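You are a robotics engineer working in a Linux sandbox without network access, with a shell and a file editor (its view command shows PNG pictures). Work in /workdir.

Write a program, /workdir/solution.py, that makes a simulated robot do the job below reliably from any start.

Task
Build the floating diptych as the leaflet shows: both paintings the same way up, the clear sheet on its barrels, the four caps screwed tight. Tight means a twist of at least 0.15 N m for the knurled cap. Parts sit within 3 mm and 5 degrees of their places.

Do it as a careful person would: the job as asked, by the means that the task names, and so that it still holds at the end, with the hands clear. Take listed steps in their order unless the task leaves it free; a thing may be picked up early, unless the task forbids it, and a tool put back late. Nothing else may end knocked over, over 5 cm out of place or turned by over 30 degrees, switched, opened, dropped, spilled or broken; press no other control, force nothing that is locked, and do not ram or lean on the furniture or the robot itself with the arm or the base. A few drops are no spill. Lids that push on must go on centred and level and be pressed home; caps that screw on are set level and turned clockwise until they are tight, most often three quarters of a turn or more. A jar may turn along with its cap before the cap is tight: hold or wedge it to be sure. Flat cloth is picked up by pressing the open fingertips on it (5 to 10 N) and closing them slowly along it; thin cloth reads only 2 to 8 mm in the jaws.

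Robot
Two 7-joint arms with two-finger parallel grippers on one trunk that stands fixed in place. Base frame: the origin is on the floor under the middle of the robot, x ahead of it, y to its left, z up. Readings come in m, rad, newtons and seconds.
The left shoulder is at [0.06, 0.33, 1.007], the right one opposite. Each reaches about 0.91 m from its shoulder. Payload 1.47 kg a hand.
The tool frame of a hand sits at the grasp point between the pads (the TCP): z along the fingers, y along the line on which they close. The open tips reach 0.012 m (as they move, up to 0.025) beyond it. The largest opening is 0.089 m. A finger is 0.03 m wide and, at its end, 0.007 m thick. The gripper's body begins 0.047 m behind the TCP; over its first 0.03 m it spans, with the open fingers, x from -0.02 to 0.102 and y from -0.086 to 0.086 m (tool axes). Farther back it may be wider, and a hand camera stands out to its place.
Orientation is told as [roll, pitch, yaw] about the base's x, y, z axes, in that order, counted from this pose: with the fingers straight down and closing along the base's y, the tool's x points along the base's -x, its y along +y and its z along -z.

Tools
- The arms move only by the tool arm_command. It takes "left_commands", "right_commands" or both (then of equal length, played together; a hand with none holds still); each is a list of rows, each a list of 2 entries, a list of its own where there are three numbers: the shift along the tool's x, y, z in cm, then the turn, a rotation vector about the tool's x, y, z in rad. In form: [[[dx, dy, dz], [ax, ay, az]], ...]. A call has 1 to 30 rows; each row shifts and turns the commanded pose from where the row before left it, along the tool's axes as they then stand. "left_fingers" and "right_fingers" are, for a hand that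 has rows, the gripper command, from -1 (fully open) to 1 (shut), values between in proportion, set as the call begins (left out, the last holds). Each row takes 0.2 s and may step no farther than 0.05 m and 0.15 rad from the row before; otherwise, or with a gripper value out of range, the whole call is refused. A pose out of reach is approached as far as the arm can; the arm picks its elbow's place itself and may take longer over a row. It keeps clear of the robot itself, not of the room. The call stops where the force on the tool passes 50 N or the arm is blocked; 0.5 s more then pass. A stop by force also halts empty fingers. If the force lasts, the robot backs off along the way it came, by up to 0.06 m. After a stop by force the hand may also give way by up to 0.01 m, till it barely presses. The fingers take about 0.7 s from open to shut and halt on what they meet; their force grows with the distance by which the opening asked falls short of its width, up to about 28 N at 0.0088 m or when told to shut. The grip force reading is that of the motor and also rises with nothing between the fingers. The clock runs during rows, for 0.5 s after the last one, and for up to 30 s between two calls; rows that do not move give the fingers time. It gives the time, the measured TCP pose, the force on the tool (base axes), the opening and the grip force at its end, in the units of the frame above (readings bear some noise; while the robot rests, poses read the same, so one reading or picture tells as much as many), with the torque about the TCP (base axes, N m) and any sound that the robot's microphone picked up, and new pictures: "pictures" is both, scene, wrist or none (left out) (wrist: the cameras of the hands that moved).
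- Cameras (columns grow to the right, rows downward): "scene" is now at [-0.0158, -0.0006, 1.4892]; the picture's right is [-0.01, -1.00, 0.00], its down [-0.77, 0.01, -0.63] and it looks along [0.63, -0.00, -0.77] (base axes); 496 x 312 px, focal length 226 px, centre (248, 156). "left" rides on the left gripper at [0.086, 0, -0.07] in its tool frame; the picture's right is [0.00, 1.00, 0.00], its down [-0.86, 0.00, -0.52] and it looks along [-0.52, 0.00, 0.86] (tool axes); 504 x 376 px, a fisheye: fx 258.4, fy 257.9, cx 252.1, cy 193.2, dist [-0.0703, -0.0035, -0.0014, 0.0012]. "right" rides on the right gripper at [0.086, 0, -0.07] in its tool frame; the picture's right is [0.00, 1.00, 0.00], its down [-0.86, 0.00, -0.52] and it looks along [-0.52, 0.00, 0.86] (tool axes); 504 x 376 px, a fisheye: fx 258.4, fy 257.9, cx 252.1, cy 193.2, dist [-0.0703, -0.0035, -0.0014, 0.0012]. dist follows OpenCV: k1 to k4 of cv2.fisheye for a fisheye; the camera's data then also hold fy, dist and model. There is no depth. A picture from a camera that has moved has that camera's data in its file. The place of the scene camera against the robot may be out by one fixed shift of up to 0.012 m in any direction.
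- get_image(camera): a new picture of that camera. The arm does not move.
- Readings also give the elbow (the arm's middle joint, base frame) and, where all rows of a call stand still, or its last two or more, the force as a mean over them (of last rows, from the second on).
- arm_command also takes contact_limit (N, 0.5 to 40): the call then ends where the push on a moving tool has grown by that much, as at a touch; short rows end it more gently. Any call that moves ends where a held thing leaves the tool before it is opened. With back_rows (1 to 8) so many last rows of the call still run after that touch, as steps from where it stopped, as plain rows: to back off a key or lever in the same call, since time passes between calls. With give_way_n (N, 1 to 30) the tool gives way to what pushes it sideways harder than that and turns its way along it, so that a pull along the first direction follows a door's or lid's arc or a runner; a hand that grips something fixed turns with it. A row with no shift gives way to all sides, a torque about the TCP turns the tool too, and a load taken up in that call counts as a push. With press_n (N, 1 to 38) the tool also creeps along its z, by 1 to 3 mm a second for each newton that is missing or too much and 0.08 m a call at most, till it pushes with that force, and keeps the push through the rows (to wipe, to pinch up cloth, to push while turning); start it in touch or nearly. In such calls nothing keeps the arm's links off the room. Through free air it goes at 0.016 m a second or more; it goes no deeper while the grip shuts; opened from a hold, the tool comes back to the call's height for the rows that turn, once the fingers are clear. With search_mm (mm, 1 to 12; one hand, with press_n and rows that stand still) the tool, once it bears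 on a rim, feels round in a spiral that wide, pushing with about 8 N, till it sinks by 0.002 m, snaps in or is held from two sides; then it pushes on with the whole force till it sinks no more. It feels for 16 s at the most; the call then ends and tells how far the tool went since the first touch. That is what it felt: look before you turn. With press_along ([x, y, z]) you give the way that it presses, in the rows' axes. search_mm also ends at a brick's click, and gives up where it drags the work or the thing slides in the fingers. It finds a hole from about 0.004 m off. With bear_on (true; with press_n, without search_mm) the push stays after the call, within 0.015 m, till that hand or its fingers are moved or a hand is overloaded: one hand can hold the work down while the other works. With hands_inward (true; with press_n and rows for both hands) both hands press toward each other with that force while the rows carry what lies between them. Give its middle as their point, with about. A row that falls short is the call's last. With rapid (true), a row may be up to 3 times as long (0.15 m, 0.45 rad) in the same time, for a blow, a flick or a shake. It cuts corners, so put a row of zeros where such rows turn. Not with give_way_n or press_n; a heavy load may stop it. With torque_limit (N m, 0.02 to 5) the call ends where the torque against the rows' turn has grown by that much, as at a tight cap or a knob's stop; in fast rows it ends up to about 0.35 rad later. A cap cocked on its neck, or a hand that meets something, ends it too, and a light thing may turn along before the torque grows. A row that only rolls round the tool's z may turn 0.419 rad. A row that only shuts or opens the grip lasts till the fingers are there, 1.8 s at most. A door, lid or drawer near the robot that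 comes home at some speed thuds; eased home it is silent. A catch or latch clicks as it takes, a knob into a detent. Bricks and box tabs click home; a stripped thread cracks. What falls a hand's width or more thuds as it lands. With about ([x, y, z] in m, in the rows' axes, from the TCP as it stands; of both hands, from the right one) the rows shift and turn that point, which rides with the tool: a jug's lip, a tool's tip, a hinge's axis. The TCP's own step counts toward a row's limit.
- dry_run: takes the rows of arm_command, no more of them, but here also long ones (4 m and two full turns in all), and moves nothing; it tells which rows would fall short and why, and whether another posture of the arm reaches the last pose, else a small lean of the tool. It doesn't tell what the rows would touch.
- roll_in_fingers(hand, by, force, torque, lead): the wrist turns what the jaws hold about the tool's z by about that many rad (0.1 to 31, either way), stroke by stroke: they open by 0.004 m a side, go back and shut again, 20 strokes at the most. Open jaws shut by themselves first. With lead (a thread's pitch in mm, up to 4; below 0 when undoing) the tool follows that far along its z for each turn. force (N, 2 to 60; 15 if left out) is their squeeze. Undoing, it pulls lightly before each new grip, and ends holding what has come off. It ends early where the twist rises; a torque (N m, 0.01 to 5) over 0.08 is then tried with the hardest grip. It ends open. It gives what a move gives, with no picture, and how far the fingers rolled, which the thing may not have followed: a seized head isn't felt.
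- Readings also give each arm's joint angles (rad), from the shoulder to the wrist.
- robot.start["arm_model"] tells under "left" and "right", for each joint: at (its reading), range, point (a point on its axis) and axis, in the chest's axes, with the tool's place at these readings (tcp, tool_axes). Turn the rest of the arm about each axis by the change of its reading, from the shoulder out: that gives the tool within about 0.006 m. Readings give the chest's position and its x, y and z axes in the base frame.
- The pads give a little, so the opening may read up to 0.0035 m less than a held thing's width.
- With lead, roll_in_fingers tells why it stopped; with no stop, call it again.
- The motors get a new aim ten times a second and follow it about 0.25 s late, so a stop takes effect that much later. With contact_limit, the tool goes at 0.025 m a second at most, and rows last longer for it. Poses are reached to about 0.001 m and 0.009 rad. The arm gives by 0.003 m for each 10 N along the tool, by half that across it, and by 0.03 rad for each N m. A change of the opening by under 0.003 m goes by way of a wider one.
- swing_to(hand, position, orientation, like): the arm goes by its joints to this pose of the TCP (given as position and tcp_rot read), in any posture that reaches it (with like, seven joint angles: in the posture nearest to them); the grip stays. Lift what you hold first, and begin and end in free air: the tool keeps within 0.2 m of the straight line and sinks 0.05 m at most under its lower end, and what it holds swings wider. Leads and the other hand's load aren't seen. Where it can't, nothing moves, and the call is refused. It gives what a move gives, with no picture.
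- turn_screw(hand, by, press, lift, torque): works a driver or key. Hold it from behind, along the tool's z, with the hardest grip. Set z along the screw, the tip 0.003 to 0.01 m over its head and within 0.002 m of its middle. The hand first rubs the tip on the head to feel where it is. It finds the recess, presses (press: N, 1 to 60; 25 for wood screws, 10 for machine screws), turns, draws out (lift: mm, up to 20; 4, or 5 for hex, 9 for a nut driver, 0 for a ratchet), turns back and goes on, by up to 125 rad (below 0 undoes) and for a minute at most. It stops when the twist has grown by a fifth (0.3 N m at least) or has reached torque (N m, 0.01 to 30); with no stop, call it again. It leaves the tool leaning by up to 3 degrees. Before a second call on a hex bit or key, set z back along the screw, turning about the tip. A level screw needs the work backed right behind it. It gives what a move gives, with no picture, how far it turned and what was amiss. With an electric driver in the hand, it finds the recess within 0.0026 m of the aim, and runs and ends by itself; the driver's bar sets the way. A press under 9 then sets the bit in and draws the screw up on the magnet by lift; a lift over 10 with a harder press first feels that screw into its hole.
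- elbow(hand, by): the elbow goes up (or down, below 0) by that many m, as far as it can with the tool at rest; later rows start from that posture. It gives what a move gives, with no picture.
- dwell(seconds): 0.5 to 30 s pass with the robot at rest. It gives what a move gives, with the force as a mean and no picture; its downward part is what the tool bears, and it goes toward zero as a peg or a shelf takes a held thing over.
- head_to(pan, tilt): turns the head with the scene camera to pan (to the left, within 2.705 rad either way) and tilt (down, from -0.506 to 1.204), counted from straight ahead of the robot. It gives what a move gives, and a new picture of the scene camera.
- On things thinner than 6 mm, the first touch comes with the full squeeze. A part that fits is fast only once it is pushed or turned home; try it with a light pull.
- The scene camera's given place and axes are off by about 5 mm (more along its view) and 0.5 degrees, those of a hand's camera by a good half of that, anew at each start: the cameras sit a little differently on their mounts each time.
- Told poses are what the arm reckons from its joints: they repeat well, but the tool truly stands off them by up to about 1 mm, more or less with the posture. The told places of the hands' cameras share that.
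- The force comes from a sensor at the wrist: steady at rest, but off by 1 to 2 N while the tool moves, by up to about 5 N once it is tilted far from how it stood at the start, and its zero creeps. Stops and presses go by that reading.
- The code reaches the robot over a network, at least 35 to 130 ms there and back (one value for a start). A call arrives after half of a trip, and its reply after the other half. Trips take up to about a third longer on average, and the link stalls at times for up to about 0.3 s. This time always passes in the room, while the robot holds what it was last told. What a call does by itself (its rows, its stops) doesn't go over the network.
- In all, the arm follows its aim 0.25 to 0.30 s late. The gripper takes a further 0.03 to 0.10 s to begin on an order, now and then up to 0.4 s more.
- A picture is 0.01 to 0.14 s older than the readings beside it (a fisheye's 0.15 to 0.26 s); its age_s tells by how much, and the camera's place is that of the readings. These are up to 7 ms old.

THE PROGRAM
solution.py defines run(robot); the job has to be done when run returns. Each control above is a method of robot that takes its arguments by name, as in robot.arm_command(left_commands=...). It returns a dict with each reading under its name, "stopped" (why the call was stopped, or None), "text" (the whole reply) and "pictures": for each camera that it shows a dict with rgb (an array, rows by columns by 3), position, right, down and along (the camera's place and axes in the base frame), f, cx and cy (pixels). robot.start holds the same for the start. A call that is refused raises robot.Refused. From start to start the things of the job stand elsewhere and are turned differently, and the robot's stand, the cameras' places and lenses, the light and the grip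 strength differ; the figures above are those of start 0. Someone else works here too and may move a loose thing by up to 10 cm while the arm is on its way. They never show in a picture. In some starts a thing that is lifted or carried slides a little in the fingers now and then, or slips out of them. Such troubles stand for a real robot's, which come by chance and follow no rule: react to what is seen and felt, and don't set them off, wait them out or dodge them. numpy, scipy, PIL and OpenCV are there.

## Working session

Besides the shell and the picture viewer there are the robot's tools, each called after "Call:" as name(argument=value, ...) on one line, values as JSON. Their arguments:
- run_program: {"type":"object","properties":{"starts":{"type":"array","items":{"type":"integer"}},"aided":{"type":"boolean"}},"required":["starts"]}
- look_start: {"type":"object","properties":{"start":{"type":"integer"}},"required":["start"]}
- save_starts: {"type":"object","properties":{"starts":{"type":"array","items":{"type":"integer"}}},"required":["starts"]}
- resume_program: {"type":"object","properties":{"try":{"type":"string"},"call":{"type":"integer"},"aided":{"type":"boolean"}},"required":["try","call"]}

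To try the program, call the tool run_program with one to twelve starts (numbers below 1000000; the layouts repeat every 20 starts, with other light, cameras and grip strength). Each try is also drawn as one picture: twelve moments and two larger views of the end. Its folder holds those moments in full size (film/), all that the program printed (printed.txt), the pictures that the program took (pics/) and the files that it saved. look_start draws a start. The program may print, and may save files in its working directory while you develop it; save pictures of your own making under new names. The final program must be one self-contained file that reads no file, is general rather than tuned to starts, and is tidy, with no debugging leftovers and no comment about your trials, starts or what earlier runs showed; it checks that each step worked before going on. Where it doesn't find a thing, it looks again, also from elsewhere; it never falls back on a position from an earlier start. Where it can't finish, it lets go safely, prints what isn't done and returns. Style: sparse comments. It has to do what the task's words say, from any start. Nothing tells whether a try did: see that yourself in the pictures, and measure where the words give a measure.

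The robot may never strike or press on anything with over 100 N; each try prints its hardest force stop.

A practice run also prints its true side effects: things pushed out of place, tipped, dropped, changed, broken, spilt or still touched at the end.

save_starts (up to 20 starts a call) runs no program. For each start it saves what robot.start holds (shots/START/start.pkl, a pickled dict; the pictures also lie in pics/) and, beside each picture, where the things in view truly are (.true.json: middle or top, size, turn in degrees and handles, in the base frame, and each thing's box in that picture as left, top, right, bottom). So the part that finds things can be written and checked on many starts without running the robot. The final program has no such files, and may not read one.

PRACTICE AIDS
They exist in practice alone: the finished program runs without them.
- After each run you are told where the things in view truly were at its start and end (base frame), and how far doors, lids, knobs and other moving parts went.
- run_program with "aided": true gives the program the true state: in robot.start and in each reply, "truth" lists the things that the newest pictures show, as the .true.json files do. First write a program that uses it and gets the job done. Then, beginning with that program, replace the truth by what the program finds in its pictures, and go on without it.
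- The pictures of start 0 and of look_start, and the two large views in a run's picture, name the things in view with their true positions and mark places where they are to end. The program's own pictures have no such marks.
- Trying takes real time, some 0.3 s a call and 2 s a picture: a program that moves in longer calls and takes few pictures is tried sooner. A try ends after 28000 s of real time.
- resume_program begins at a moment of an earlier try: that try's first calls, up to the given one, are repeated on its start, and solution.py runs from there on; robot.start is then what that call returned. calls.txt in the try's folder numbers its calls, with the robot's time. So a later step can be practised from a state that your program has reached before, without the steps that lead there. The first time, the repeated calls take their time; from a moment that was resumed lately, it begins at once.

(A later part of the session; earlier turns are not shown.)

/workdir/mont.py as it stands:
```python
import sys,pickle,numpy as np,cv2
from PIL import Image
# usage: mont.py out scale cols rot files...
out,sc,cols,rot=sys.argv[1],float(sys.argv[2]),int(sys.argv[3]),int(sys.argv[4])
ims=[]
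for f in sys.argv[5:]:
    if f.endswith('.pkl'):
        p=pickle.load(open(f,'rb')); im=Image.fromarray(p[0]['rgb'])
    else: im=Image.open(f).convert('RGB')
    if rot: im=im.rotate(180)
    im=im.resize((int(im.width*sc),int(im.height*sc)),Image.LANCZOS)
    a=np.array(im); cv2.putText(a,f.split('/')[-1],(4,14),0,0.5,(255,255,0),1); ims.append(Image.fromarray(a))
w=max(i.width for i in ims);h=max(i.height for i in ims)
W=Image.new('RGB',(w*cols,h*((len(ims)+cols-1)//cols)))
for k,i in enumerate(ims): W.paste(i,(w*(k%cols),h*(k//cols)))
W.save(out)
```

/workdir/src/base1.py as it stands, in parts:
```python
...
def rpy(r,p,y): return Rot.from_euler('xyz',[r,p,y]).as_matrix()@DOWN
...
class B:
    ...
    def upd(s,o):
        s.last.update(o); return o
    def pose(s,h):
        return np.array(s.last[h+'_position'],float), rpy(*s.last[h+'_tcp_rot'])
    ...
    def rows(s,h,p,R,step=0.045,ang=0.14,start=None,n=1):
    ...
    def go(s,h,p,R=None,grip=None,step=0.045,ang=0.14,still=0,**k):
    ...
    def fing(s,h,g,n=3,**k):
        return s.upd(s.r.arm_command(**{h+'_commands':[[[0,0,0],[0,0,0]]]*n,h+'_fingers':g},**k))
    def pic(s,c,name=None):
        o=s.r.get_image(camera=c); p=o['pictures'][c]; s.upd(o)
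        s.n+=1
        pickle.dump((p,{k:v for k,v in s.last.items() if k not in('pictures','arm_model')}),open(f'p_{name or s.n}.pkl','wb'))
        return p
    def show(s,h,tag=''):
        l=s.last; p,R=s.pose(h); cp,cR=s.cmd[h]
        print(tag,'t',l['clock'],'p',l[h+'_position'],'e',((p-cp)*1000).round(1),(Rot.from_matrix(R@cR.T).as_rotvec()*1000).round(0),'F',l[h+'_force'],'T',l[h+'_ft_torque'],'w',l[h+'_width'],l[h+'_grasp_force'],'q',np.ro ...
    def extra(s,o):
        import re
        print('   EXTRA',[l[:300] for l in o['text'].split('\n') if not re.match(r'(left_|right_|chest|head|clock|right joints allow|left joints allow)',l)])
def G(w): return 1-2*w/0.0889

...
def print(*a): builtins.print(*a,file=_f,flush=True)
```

View /workdir/v/a.png

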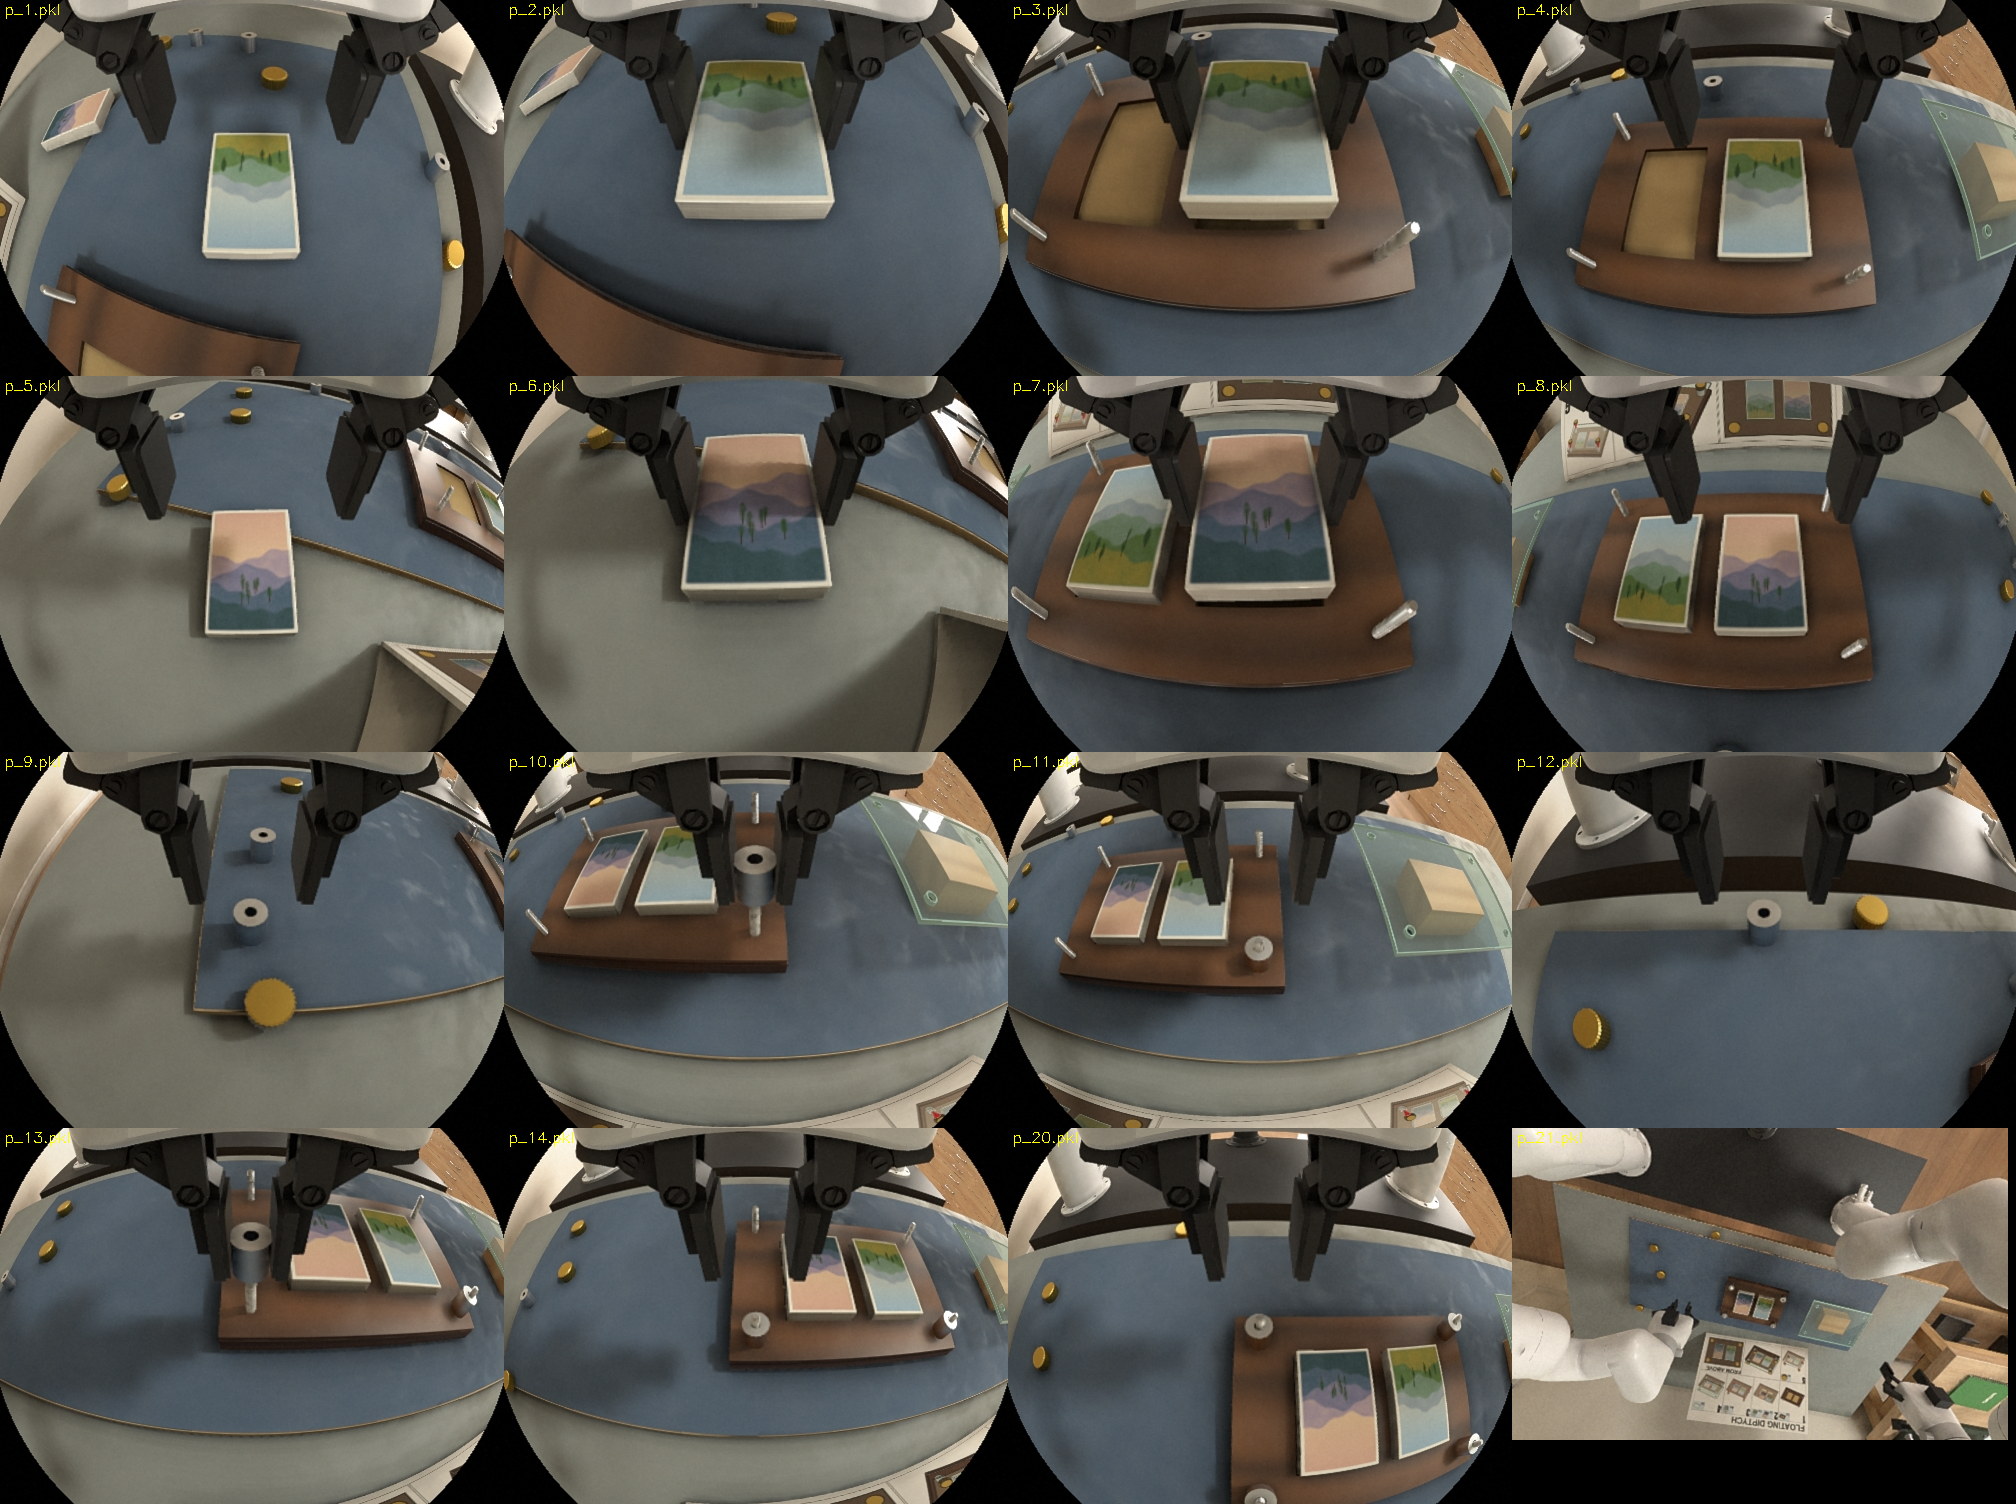

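```bash
cd /workdir; cat >> src/base1.py <<'E'
def both(b,tl,tr,gl=None,gr=None,step=0.03,still=0,**k):
    n=max(len(b.rows('left',*tl,step)),len(b.rows('right',*tr,step)))
    Z=[[[0,0,0],[0,0,0]]]*still
    a=dict(left_commands=b.rows('left',*tl,step,n=n)+Z,right_commands=b.rows('right',*tr,step,n=n)+Z)
    if gl is not None: a.update(left_fingers=gl,right_fingers=gr)
    o=b.upd(b.r.arm_command(**a,**k))
    for h,t in(('left',tl),('right',tr)):
        p0=b.cmd[h][0]; b.cmd[h]=(np.array(t[0],float),t[1])
        if o['stopped']:
            d=np.array(t[0])-p0; d/=np.linalg.norm(d)+1e-12
            b.cmd[h]=(p0+d*((b.pose(h)[0]-p0)@d),t[1])
    if o['stopped']: print('STOP',o['stopped'])
    return o
def st(b,tag):
    b.show('left',tag+' L'); b.show('right',tag+' R')
    print('     ',[(t['name'][:6],t['centre'],t['yaw'],t['tilt']) for t in b.last.get('truth',[]) if t['name'][:5] in('clear','walnu')])
E
cat src/base1.py > solution.py; cat >> solution.py <<'E'
def run(robot):
    b=B(robot); PI=math.pi
    print(list(robot.start))
    P=np.array([0.435,0.12,0.767]); S=np.array([0.425,0.42,0.794])
    t=math.radians(45); s,c=math.sin(t),math.cos(t); d=0.018; g=d*c+0.004*s
    def hp(S,side,back=0,up=0):
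        z=np.array([0,-side*s,-c]); n=np.array([0,-side*c,s]); x=np.array([1.,0,0])
        U=S+[0,side*(0.11-d),0.004]
        return U-z*(0.0254+back)-n*g/2+[0,0,up], np.array([x,np.cross(z,x),z]).T
    both(b,hp(S,1,0.04,0.08),hp(S,-1,0.04,0.08),G(g+0.016),G(g+0.016),step=0.04); st(b,'pre')
    both(b,hp(S,1,0.04),hp(S,-1,0.04),still=1); b.pic('left'); b.pic('right'); st(b,'pre2')
    both(b,hp(S,1),hp(S,-1),step=0.01,contact_limit=6); st(b,'in')
    both(b,hp(S,1),hp(S,-1),G(g-0.002),G(g-0.002),still=3); b.pic('left'); b.pic('right'); b.pic('scene'); st(b,'grip')
    both(b,hp(S,1,0,0.05),hp(S,-1,0,0.05),step=0.01,still=2); b.pic('left'); st(b,'lift')
    Q=P+[0,0,0.022]
    both(b,hp(Q,1,0,0.055),hp(Q,-1,0,0.055),step=0.02,still=2); b.pic('left'); st(b,'over')
    both(b,hp(Q,1,0,0.015),hp(Q,-1,0,0.015),step=0.01,still=2); b.pic('left'); b.pic('right'); b.pic('scene'); st(b,'low')
    both(b,hp(Q,1,0,-0.004),hp(Q,-1,0,-0.004),step=0.002,contact_limit=3); b.pic('left'); st(b,'set')
    l,r=b.cmd['left'],b.cmd['right']
    both(b,l,r,G(g+0.008),G(g+0.008),still=2); st(b,'open')
    both(b,(l[0]-l[1][:,2]*0.04,l[1]),(r[0]-r[1][:,2]*0.04,r[1]),step=0.01); b.pic('left'); b.pic('right'); st(b,'out')
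    l,r=b.cmd['left'],b.cmd['right']
    both(b,(l[0]+[0,0.1,0.1],rpy(0,0,PI)),(r[0]+[0,0,0.1],rpy(0,0,PI)),step=0.04); b.pic('right')
E
```

```text
(no output)
```

Call:
resume_program(try="005_start7", call=84, aided=true)

```text
start 7: the program ran to its end; ended at 157 s after 25 calls; force stops 0; side effects: none; picture: runs/006_start7/film.png
truly, at the start (base frame, m): summer painting middle [0.402, -0.081, 0.756], turned 12.0 degrees; evening painting middle [0.61, -0.127, 0.753], turned 109.0 degrees; clear cover sheet middle [0.425, 0.42, 0.796], turned -90.0 degrees; spacer barrel middle [0.52, -0.288, 0.76], turned 152.0 degrees; spacer barrel middle [0.244, -0.135, 0.76], turned -147.0 degrees; spacer barrel middle [0.303, 0.104, 0.76], turned -130.0 degrees; spacer barrel middle [0.448, -0.279, 0.76], turned -84.0 degrees; knurled cap middle [0.407, -0.211, 0.756], turned -79.0 degrees; knurled cap middle [0.226, -0.058, 0.747], turned -50.0 degrees; knurled cap middle [0.317, -0.24, 0.756], turned 124.0 degrees; knurled cap middle [0.568, -0.278, 0.756], turned -29.0 degrees; walnut plaque middle [0.435, 0.12, 0.774], turned -90.0 degrees; blue work board middle [0.405, 0.12, 0.767], turned -90.0 degrees; diptych leaflet middle [0.713, 0.193, 0.873], turned -86.0 degrees
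truly, at the end (base frame, m): summer painting middle [0.436, 0.157, 0.77], turned -90.0 degrees; evening painting middle [0.435, 0.084, 0.77], turned -90.0 degrees; clear cover sheet middle [0.435, 0.12, 0.791], turned -90.0 degrees; spacer barrel middle [0.494, 0.21, 0.778], turned 151.0 degrees; spacer barrel middle [0.495, 0.03, 0.778], turned -146.0 degrees; spacer barrel middle [0.375, 0.21, 0.778], turned -131.0 degrees; spacer barrel middle [0.376, 0.029, 0.778], turned -83.0 degrees; knurled cap middle [0.407, -0.211, 0.756], turned -79.0 degrees; knurled cap middle [0.226, -0.058, 0.747], turned -50.0 degrees; knurled cap middle [0.317, -0.24, 0.756], turned 124.0 degrees; knurled cap middle [0.568, -0.278, 0.756], turned -29.0 degrees; walnut plaque middle [0.435, 0.12, 0.774], turned -90.0 degrees; blue work board middle [0.405, 0.12, 0.767], turned -90.0 degrees; diptych leaflet middle [0.713, 0.193, 0.873], turned -86.0 degrees
```

```bash
cd /workdir; R=$(ls -d runs/* | tail -1); cat $R/log.txt | cut -c1-400; tail -1 $R/calls.txt; python3 mont.py v/a.png 1 4 0 $(for i in 1 2 3 4 5 8 9 10 11 12 13 14; do echo $R/p_$i.pkl; done)
```

```text
['stopped', 'text', 'clock', 'left_position', 'left_tcp_rot', 'left_force', 'left_ft_torque', 'left_width', 'left_grasp_force', 'left_joint angles', 'left_elbow', 'right_position', 'right_tcp_rot', 'right_force', 'right_ft_torque', 'right_width', 'right_grasp_force', 'right_joint angles', 'right_elbow', 'chest position', 'chest axes', 'head pan, tilt', 'taken', 'truth', 'pictures', 'arm_model']
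pre L t 135.0 p [0.4251, 0.5639, 0.9186] e [ 0.1  0.2 -0.1] [-3. -7. -2.] F [0.2, 0.4, -0.2] T [-0.05, 0.02, -0.03] w 0.0316 0.1 q [-0.64  0.39 -0.24  1.76  0.56  1.66 -1.04]
pre R t 135.0 p [0.425, 0.2772, 0.9174] e [ 0.   0.9 -1.3] [-1. -0.  4.] F [-0.6, -0.2, 0.4] T [-0.02, -0.07, -0.1] w 0.0321 0.1 q [0.6  0.58 0.46 1.72 0.7  0.32 0.3 ]
      [('clear ', [0.425, 0.42, 0.796], -90.0, 0), ('walnut', [0.435, 0.12, 0.774], -90.0, 0)]
pre2 L t 136.4 p [0.4252, 0.5639, 0.8385] e [ 0.2  0.2 -0.2] [-4.  0. -2.] F [-0.2, 0.5, 0.1] T [-0.04, -0.03, 0.03] w 0.0316 0.2 q [-0.64  0.51 -0.22  1.82  0.58  1.51 -1.12]
pre2 R t 136.4 p [0.4257, 0.2767, 0.8375] e [ 0.7  0.4 -1.2] [-1. -0.  4.] F [-0.2, -0.1, 0.8] T [-0.05, -0.03, -0.07] w 0.0321 0.1 q [0.55 0.76 0.56 1.71 0.76 0.17 0.13]
      [('clear ', [0.425, 0.42, 0.796], -90.0, 0), ('walnut', [0.435, 0.12, 0.774], -90.0, 0)]
in L t 138.8 p [0.4252, 0.536, 0.8109] e [0.2 0.5 0.4] [-2. -2. -2.] F [0.0, 0.8, -0.1] T [-0.09, 0.0, -0.01] w 0.0316 0.1 q [-0.61  0.51 -0.2   1.92  0.61  1.41 -1.14]
in R t 138.8 p [0.4249, 0.3043, 0.8087] e [-0.1 -0.2 -1.8] [-1. -2.  4.] F [-0.5, 0.0, 0.7] T [-0.06, -0.06, -0.1] w 0.0321 0.0 q [0.63 0.87 0.51 1.59 0.72 0.16 0.16]
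      [('clear ', [0.425, 0.42, 0.796], -90.0, 0), ('walnut', [0.435, 0.12, 0.774], -90.0, 0)]
grip L t 140.6 p [0.4251, 0.536, 0.8107] e [0.1 0.5 0.2] [-2. -2. -2.] F [0.0, 0.6, -0.3] T [-0.08, -0.01, -0.01] w 0.0135 0.0 q [-0.61  0.51 -0.2   1.92  0.61  1.41 -1.14]
grip R t 140.6 p [0.4246, 0.3051, 0.8098] e [-0.4  0.6 -0.7] [4. 0. 4.] F [-0.7, -0.2, 3.3] T [0.03, -0.03, -0.1] w 0.0149 5.5 q [0.62 0.88 0.52 1.59 0.72 0.15 0.16]
      [('clear ', [0.425, 0.42, 0.796], -90.0, 0), ('walnut', [0.435, 0.12, 0.774], -90.0, 0)]
lift L t 143.0 p [0.4252, 0.5367, 0.8606] e [0.2 1.2 0.1] [-1. -2.  0.] F [0.1, 2.9, -1.0] T [0.02, 0.01, 0.01] w 0.0143 1.3 q [-0.61  0.41 -0.21  1.91  0.58  1.5  -1.08]
lift R t 143.0 p [0.4251, 0.3047, 0.8593] e [ 0.1  0.2 -1.2] [2. 0. 4.] F [-0.5, -2.4, 0.2] T [-0.06, -0.07, -0.1] w 0.0143 3.5 q [0.65 0.76 0.46 1.61 0.7  0.23 0.25]
      [('clear ', [0.425, 0.42, 0.845], -90.0, 0), ('walnut', [0.435, 0.12, 0.774], -90.0, 0)]
STOP stopped in row 18 (right hand): the held thing left the tool; the commanded pose is now the measured one
over L t 147.3 p [0.4347, 0.2357, 0.8601] e [-0.3 -0.  -0.4] [ 0. -2.  2.] F [0.2, 3.8, -1.1] T [-0.01, -0.03, 0.07] w 0.0143 1.4 q [-0.22  0.01  0.09  2.48  0.95  1.03 -0.8 ]
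over R t 147.3 p [0.4354, 0.0033, 0.8597] e [ 0.4  0.  -0.8] [-3. -0.  4.] F [-0.9, -3.4, -0.1] T [-0.12, -0.07, -0.04] w 0.0143 1.4 q [-0.23  0.2   0.8   2.35  1.23  0.54 -0.53]
      [('clear ', [0.435, 0.118, 0.845], -90.0, 1), ('walnut', [0.435, 0.12, 0.774], -90.0, 0)]
low L t 149.4 p [0.4347, 0.2353, 0.8199] e [-0.3 -0.2 -0.6] [2. 0. 2.] F [0.3, 4.4, -1.1] T [0.05, -0.01, -0.01] w 0.0149 1.7 q [-0.21  0.12  0.1   2.48  1.01  0.96 -0.9 ]
low R t 149.4 p [0.4354, 0.0035, 0.8197] e [ 0.4 -1.  -0.8] [-5. -0.  3.] F [-1.0, -3.9, 0.5] T [-0.06, -0.08, -0.03] w 0.0149 4.5 q [-0.2   0.35  0.79  2.34  1.28  0.44 -0.65]
      [('clear ', [0.435, 0.118, 0.805], -90.0, 1), ('walnut', [0.435, 0.12, 0.774], -90.0, 0)]
STOP stopped in row 10 (left hand): the force on the tool changed by as much as was asked; the commanded pose now lies on the row's line, as far along as the tool got
set L t 152.3 p [0.4346, 0.2347, 0.8052] e [-0.4 -0.8 -0. ] [-2. -0.  1.] F [-0.3, 3.0, -0.2] T [-0.04, 0.01, 0.04] w 0.0143 1.2 q [-0.21  0.17  0.1   2.48  1.04  0.93 -0.94]
set R t 152.3 p [0.4356, 0.0048, 0.8048] e [ 0.6  0.3 -0. ] [-1.  0. -0.] F [-0.7, -2.4, 0.7] T [-0.01, -0.07, -0.13] w 0.0149 4.2 q [-0.19  0.4   0.79  2.33  1.31  0.4  -0.7 ]
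      [('clear ', [0.435, 0.12, 0.791], -90.0, 0), ('walnut', [0.435, 0.12, 0.774], -90.0, 0)]
open L t 153.8 p [0.4341, 0.2334, 0.8053] e [-0.9 -2.1  0.1] [-2. -0.  1.] F [0.1, 0.7, -0.1] T [-0.08, 0.01, -0.01] w 0.0232 0.0 q [-0.21  0.17  0.1   2.48  1.04  0.93 -0.94]
open R t 153.8 p [0.4345, 0.0055, 0.8051] e [-0.5  1.   0.3] [-1.  0. -0.] F [-0.8, 0.0, 0.6] T [-0.06, -0.1, -0.12] w 0.0235 0.1 q [-0.19  0.4   0.79  2.33  1.31  0.4  -0.71]
      [('clear ', [0.435, 0.12, 0.791], -90.0, 0), ('walnut', [0.435, 0.12, 0.774], -90.0, 0)]
out L t 155.4 p [0.4341, 0.2622, 0.8336] e [-0.9 -1.5  0.1] [-1. -2. -0.] F [0.2, 0.8, -0.2] T [-0.11, 0.01, -0.03] w 0.0232 0.0 q [-0.25  0.1   0.06  2.47  0.94  1.02 -0.89]
out R t 155.4 p [0.4345, -0.0222, 0.833] e [-0.5  1.5 -0.1] [-1.  0. -1.] F [-0.7, 0.2, 0.8] T [-0.09, -0.08, -0.1] w 0.0235 0.0 q [-0.26  0.25  0.78  2.39  1.27  0.53 -0.65]
      [('clear ', [0.435, 0.12, 0.791], -90.0, 0), ('walnut', [0.435, 0.12, 0.774], -90.0, 0)]
109 157.4 s get_image
```

View /workdir/v/a.png

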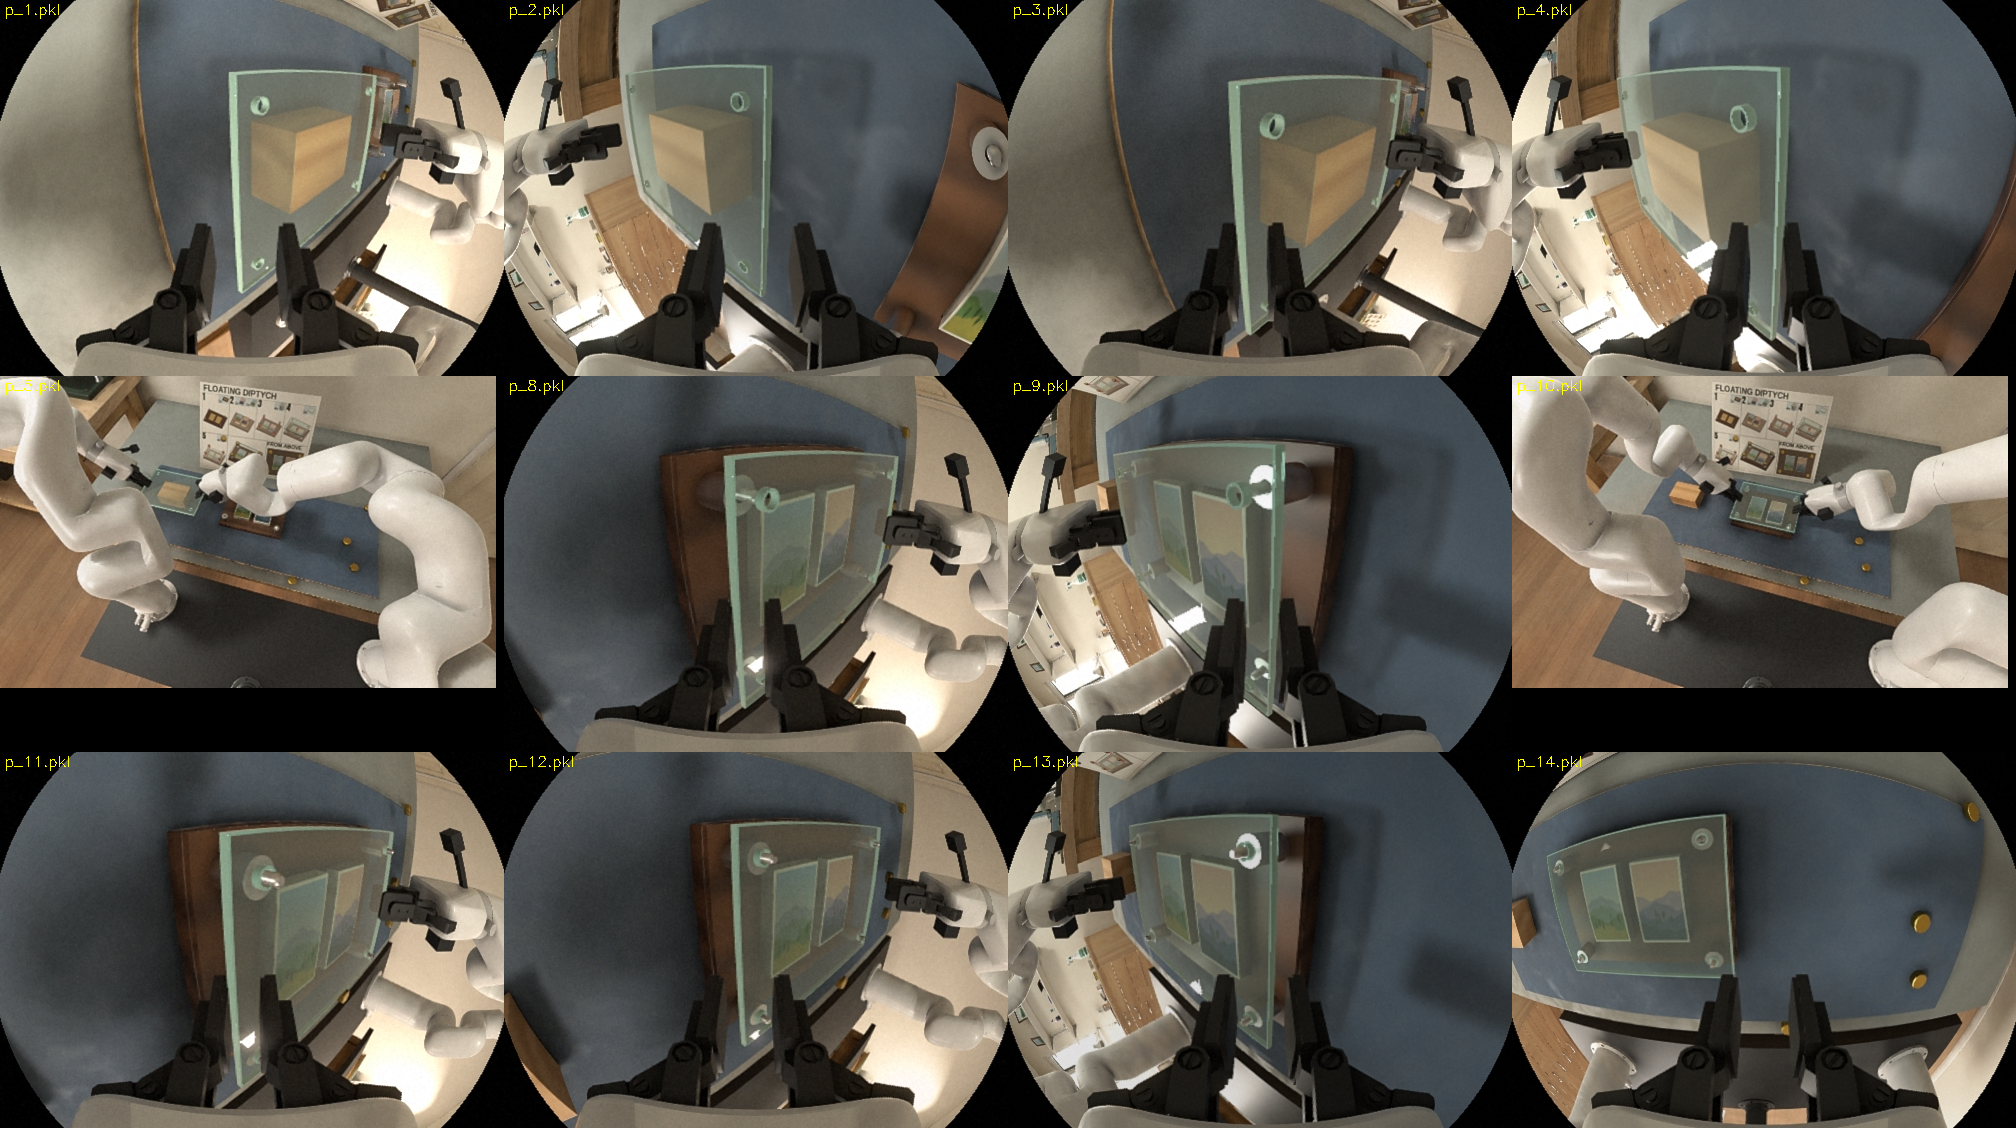

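```bash
cd /workdir; cat src/base1.py > solution.py; cat >> solution.py <<'E'
def run(robot):
    b=B(robot); PI=math.pi; h='right'
    P=np.array([0.435,0.12,0.767])
    caps=[[0.407, -0.211, 0.756],[0.226, -0.058, 0.747],[0.317, -0.24, 0.756],[0.568, -0.278, 0.756]]
    for k,(c,(sx,sy)) in enumerate(zip(caps,((1,1),(1,-1),(-1,1),(-1,-1)))):
        R=rpy(0,0,PI)
        b.go(h,[c[0],c[1],0.88],R,grip=G(0.045)); b.go(h,[c[0],c[1],0.82],still=1); b.pic(h)
        b.go(h,[c[0],c[1],c[2]-0.007+0.003+0.0254],step=0.02,contact_limit=8); b.show(h,'at')
        o=b.fing(h,G(0.016),4); b.show(h,'grip')
        b.go(h,[c[0],c[1],0.88],step=0.03)
        s=P[:2]+[sx*0.06,sy*0.09]
        b.go(h,[*s,0.88]); b.go(h,[*s,0.8364],still=1); b.pic(h); b.show(h,'over')
        o=b.go(h,[*s,0.815],step=0.002,contact_limit=3); b.show(h,'set'); b.extra(o)
        if k<2:
            for j in range(3):
                o=b.upd(robot.roll_in_fingers(hand=h,by=12,force=20,torque=0.25,lead=0.8)); b.show(h,'roll'); b.extra(o)
                print([t for t in o['truth'] if t['name']=='knurled cap' and abs(t['centre'][0]-s[0])<.01 and abs(t['centre'][1]-s[1])<.01] if 'truth' in o else None)
                b.pic(h)
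                if 'twist' in o['text']: break
            b.cmd[h]=b.pose(h)
        else:
            for j in range(8):
                for i in range(4):
                    o=b.upd(robot.arm_command(right_commands=[[[0,0,0],[0,0,0.1]]]*4,press_n=3,torque_limit=0.25)); b.show(h,'turn')
                    if o['stopped']: break
                b.extra(o); b.pic(h)
                print([t for t in b.last['truth'] if t['name']=='knurled cap' and abs(t['centre'][0]-s[0])<.01 and abs(t['centre'][1]-s[1])<.01])
                b.cmd[h]=b.pose(h)
                b.fing(h,G(0.034))
                if o['stopped']: break
                b.go(h,b.cmd[h][0],R); b.fing(h,G(0.016),4)
        b.go(h,[*s,0.88],still=1,grip=G(0.04)); b.go(h,[*s,0.88],R); b.pic(h)
    b.go(h,[0.42,-0.1,0.9]); b.pic('scene')
E
```

```text
(no output)
```

Call:
resume_program(try="006_start7", call=109, aided=true)

```text
start 7: the program ran to its end; ended at 604 s after 190 calls; force stops 0; side effects: none; picture: runs/007_start7/film.png
truly, at the start (base frame, m): summer painting middle [0.402, -0.081, 0.756], turned 12.0 degrees; evening painting middle [0.61, -0.127, 0.753], turned 109.0 degrees; clear cover sheet middle [0.425, 0.42, 0.796], turned -90.0 degrees; spacer barrel middle [0.52, -0.288, 0.76], turned 152.0 degrees; spacer barrel middle [0.244, -0.135, 0.76], turned -147.0 degrees; spacer barrel middle [0.303, 0.104, 0.76], turned -130.0 degrees; spacer barrel middle [0.448, -0.279, 0.76], turned -84.0 degrees; knurled cap middle [0.407, -0.211, 0.756], turned -79.0 degrees; knurled cap middle [0.226, -0.058, 0.747], turned -50.0 degrees; knurled cap middle [0.317, -0.24, 0.756], turned 124.0 degrees; knurled cap middle [0.568, -0.278, 0.756], turned -29.0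 degrees; walnut plaque middle [0.435, 0.12, 0.774], turned -90.0 degrees; blue work board middle [0.405, 0.12, 0.767], turned -90.0 degrees; diptych leaflet middle [0.713, 0.193, 0.873], turned -86.0 degrees
truly, at the end (base frame, m): summer painting middle [0.436, 0.156, 0.77], turned -90.0 degrees; evening painting middle [0.435, 0.082, 0.77], turned -90.0 degrees; clear cover sheet middle [0.435, 0.118, 0.791], turned -90.0 degrees; spacer barrel middle [0.495, 0.208, 0.778], turned 150.0 degrees; spacer barrel middle [0.494, 0.028, 0.778], turned -147.0 degrees; spacer barrel middle [0.376, 0.209, 0.778], turned -131.0 degrees; spacer barrel middle [0.375, 0.029, 0.778], turned -84.0 degrees; knurled cap middle [0.496, 0.208, 0.8], turned -96.0 degrees; knurled cap middle [0.494, 0.028, 0.8], turned -65.0 degrees; knurled cap middle [0.376, 0.209, 0.801], turned 112.0 degrees; knurled cap middle [0.374, 0.029, 0.801], turned -36.0 degrees; walnut plaque middle [0.435, 0.119, 0.774], turned -90.0 degrees; blue work board middle [0.405, 0.12, 0.767], turned -90.0 degrees; diptych leaflet middle [0.713, 0.193, 0.873], turned -86.0 degrees
```

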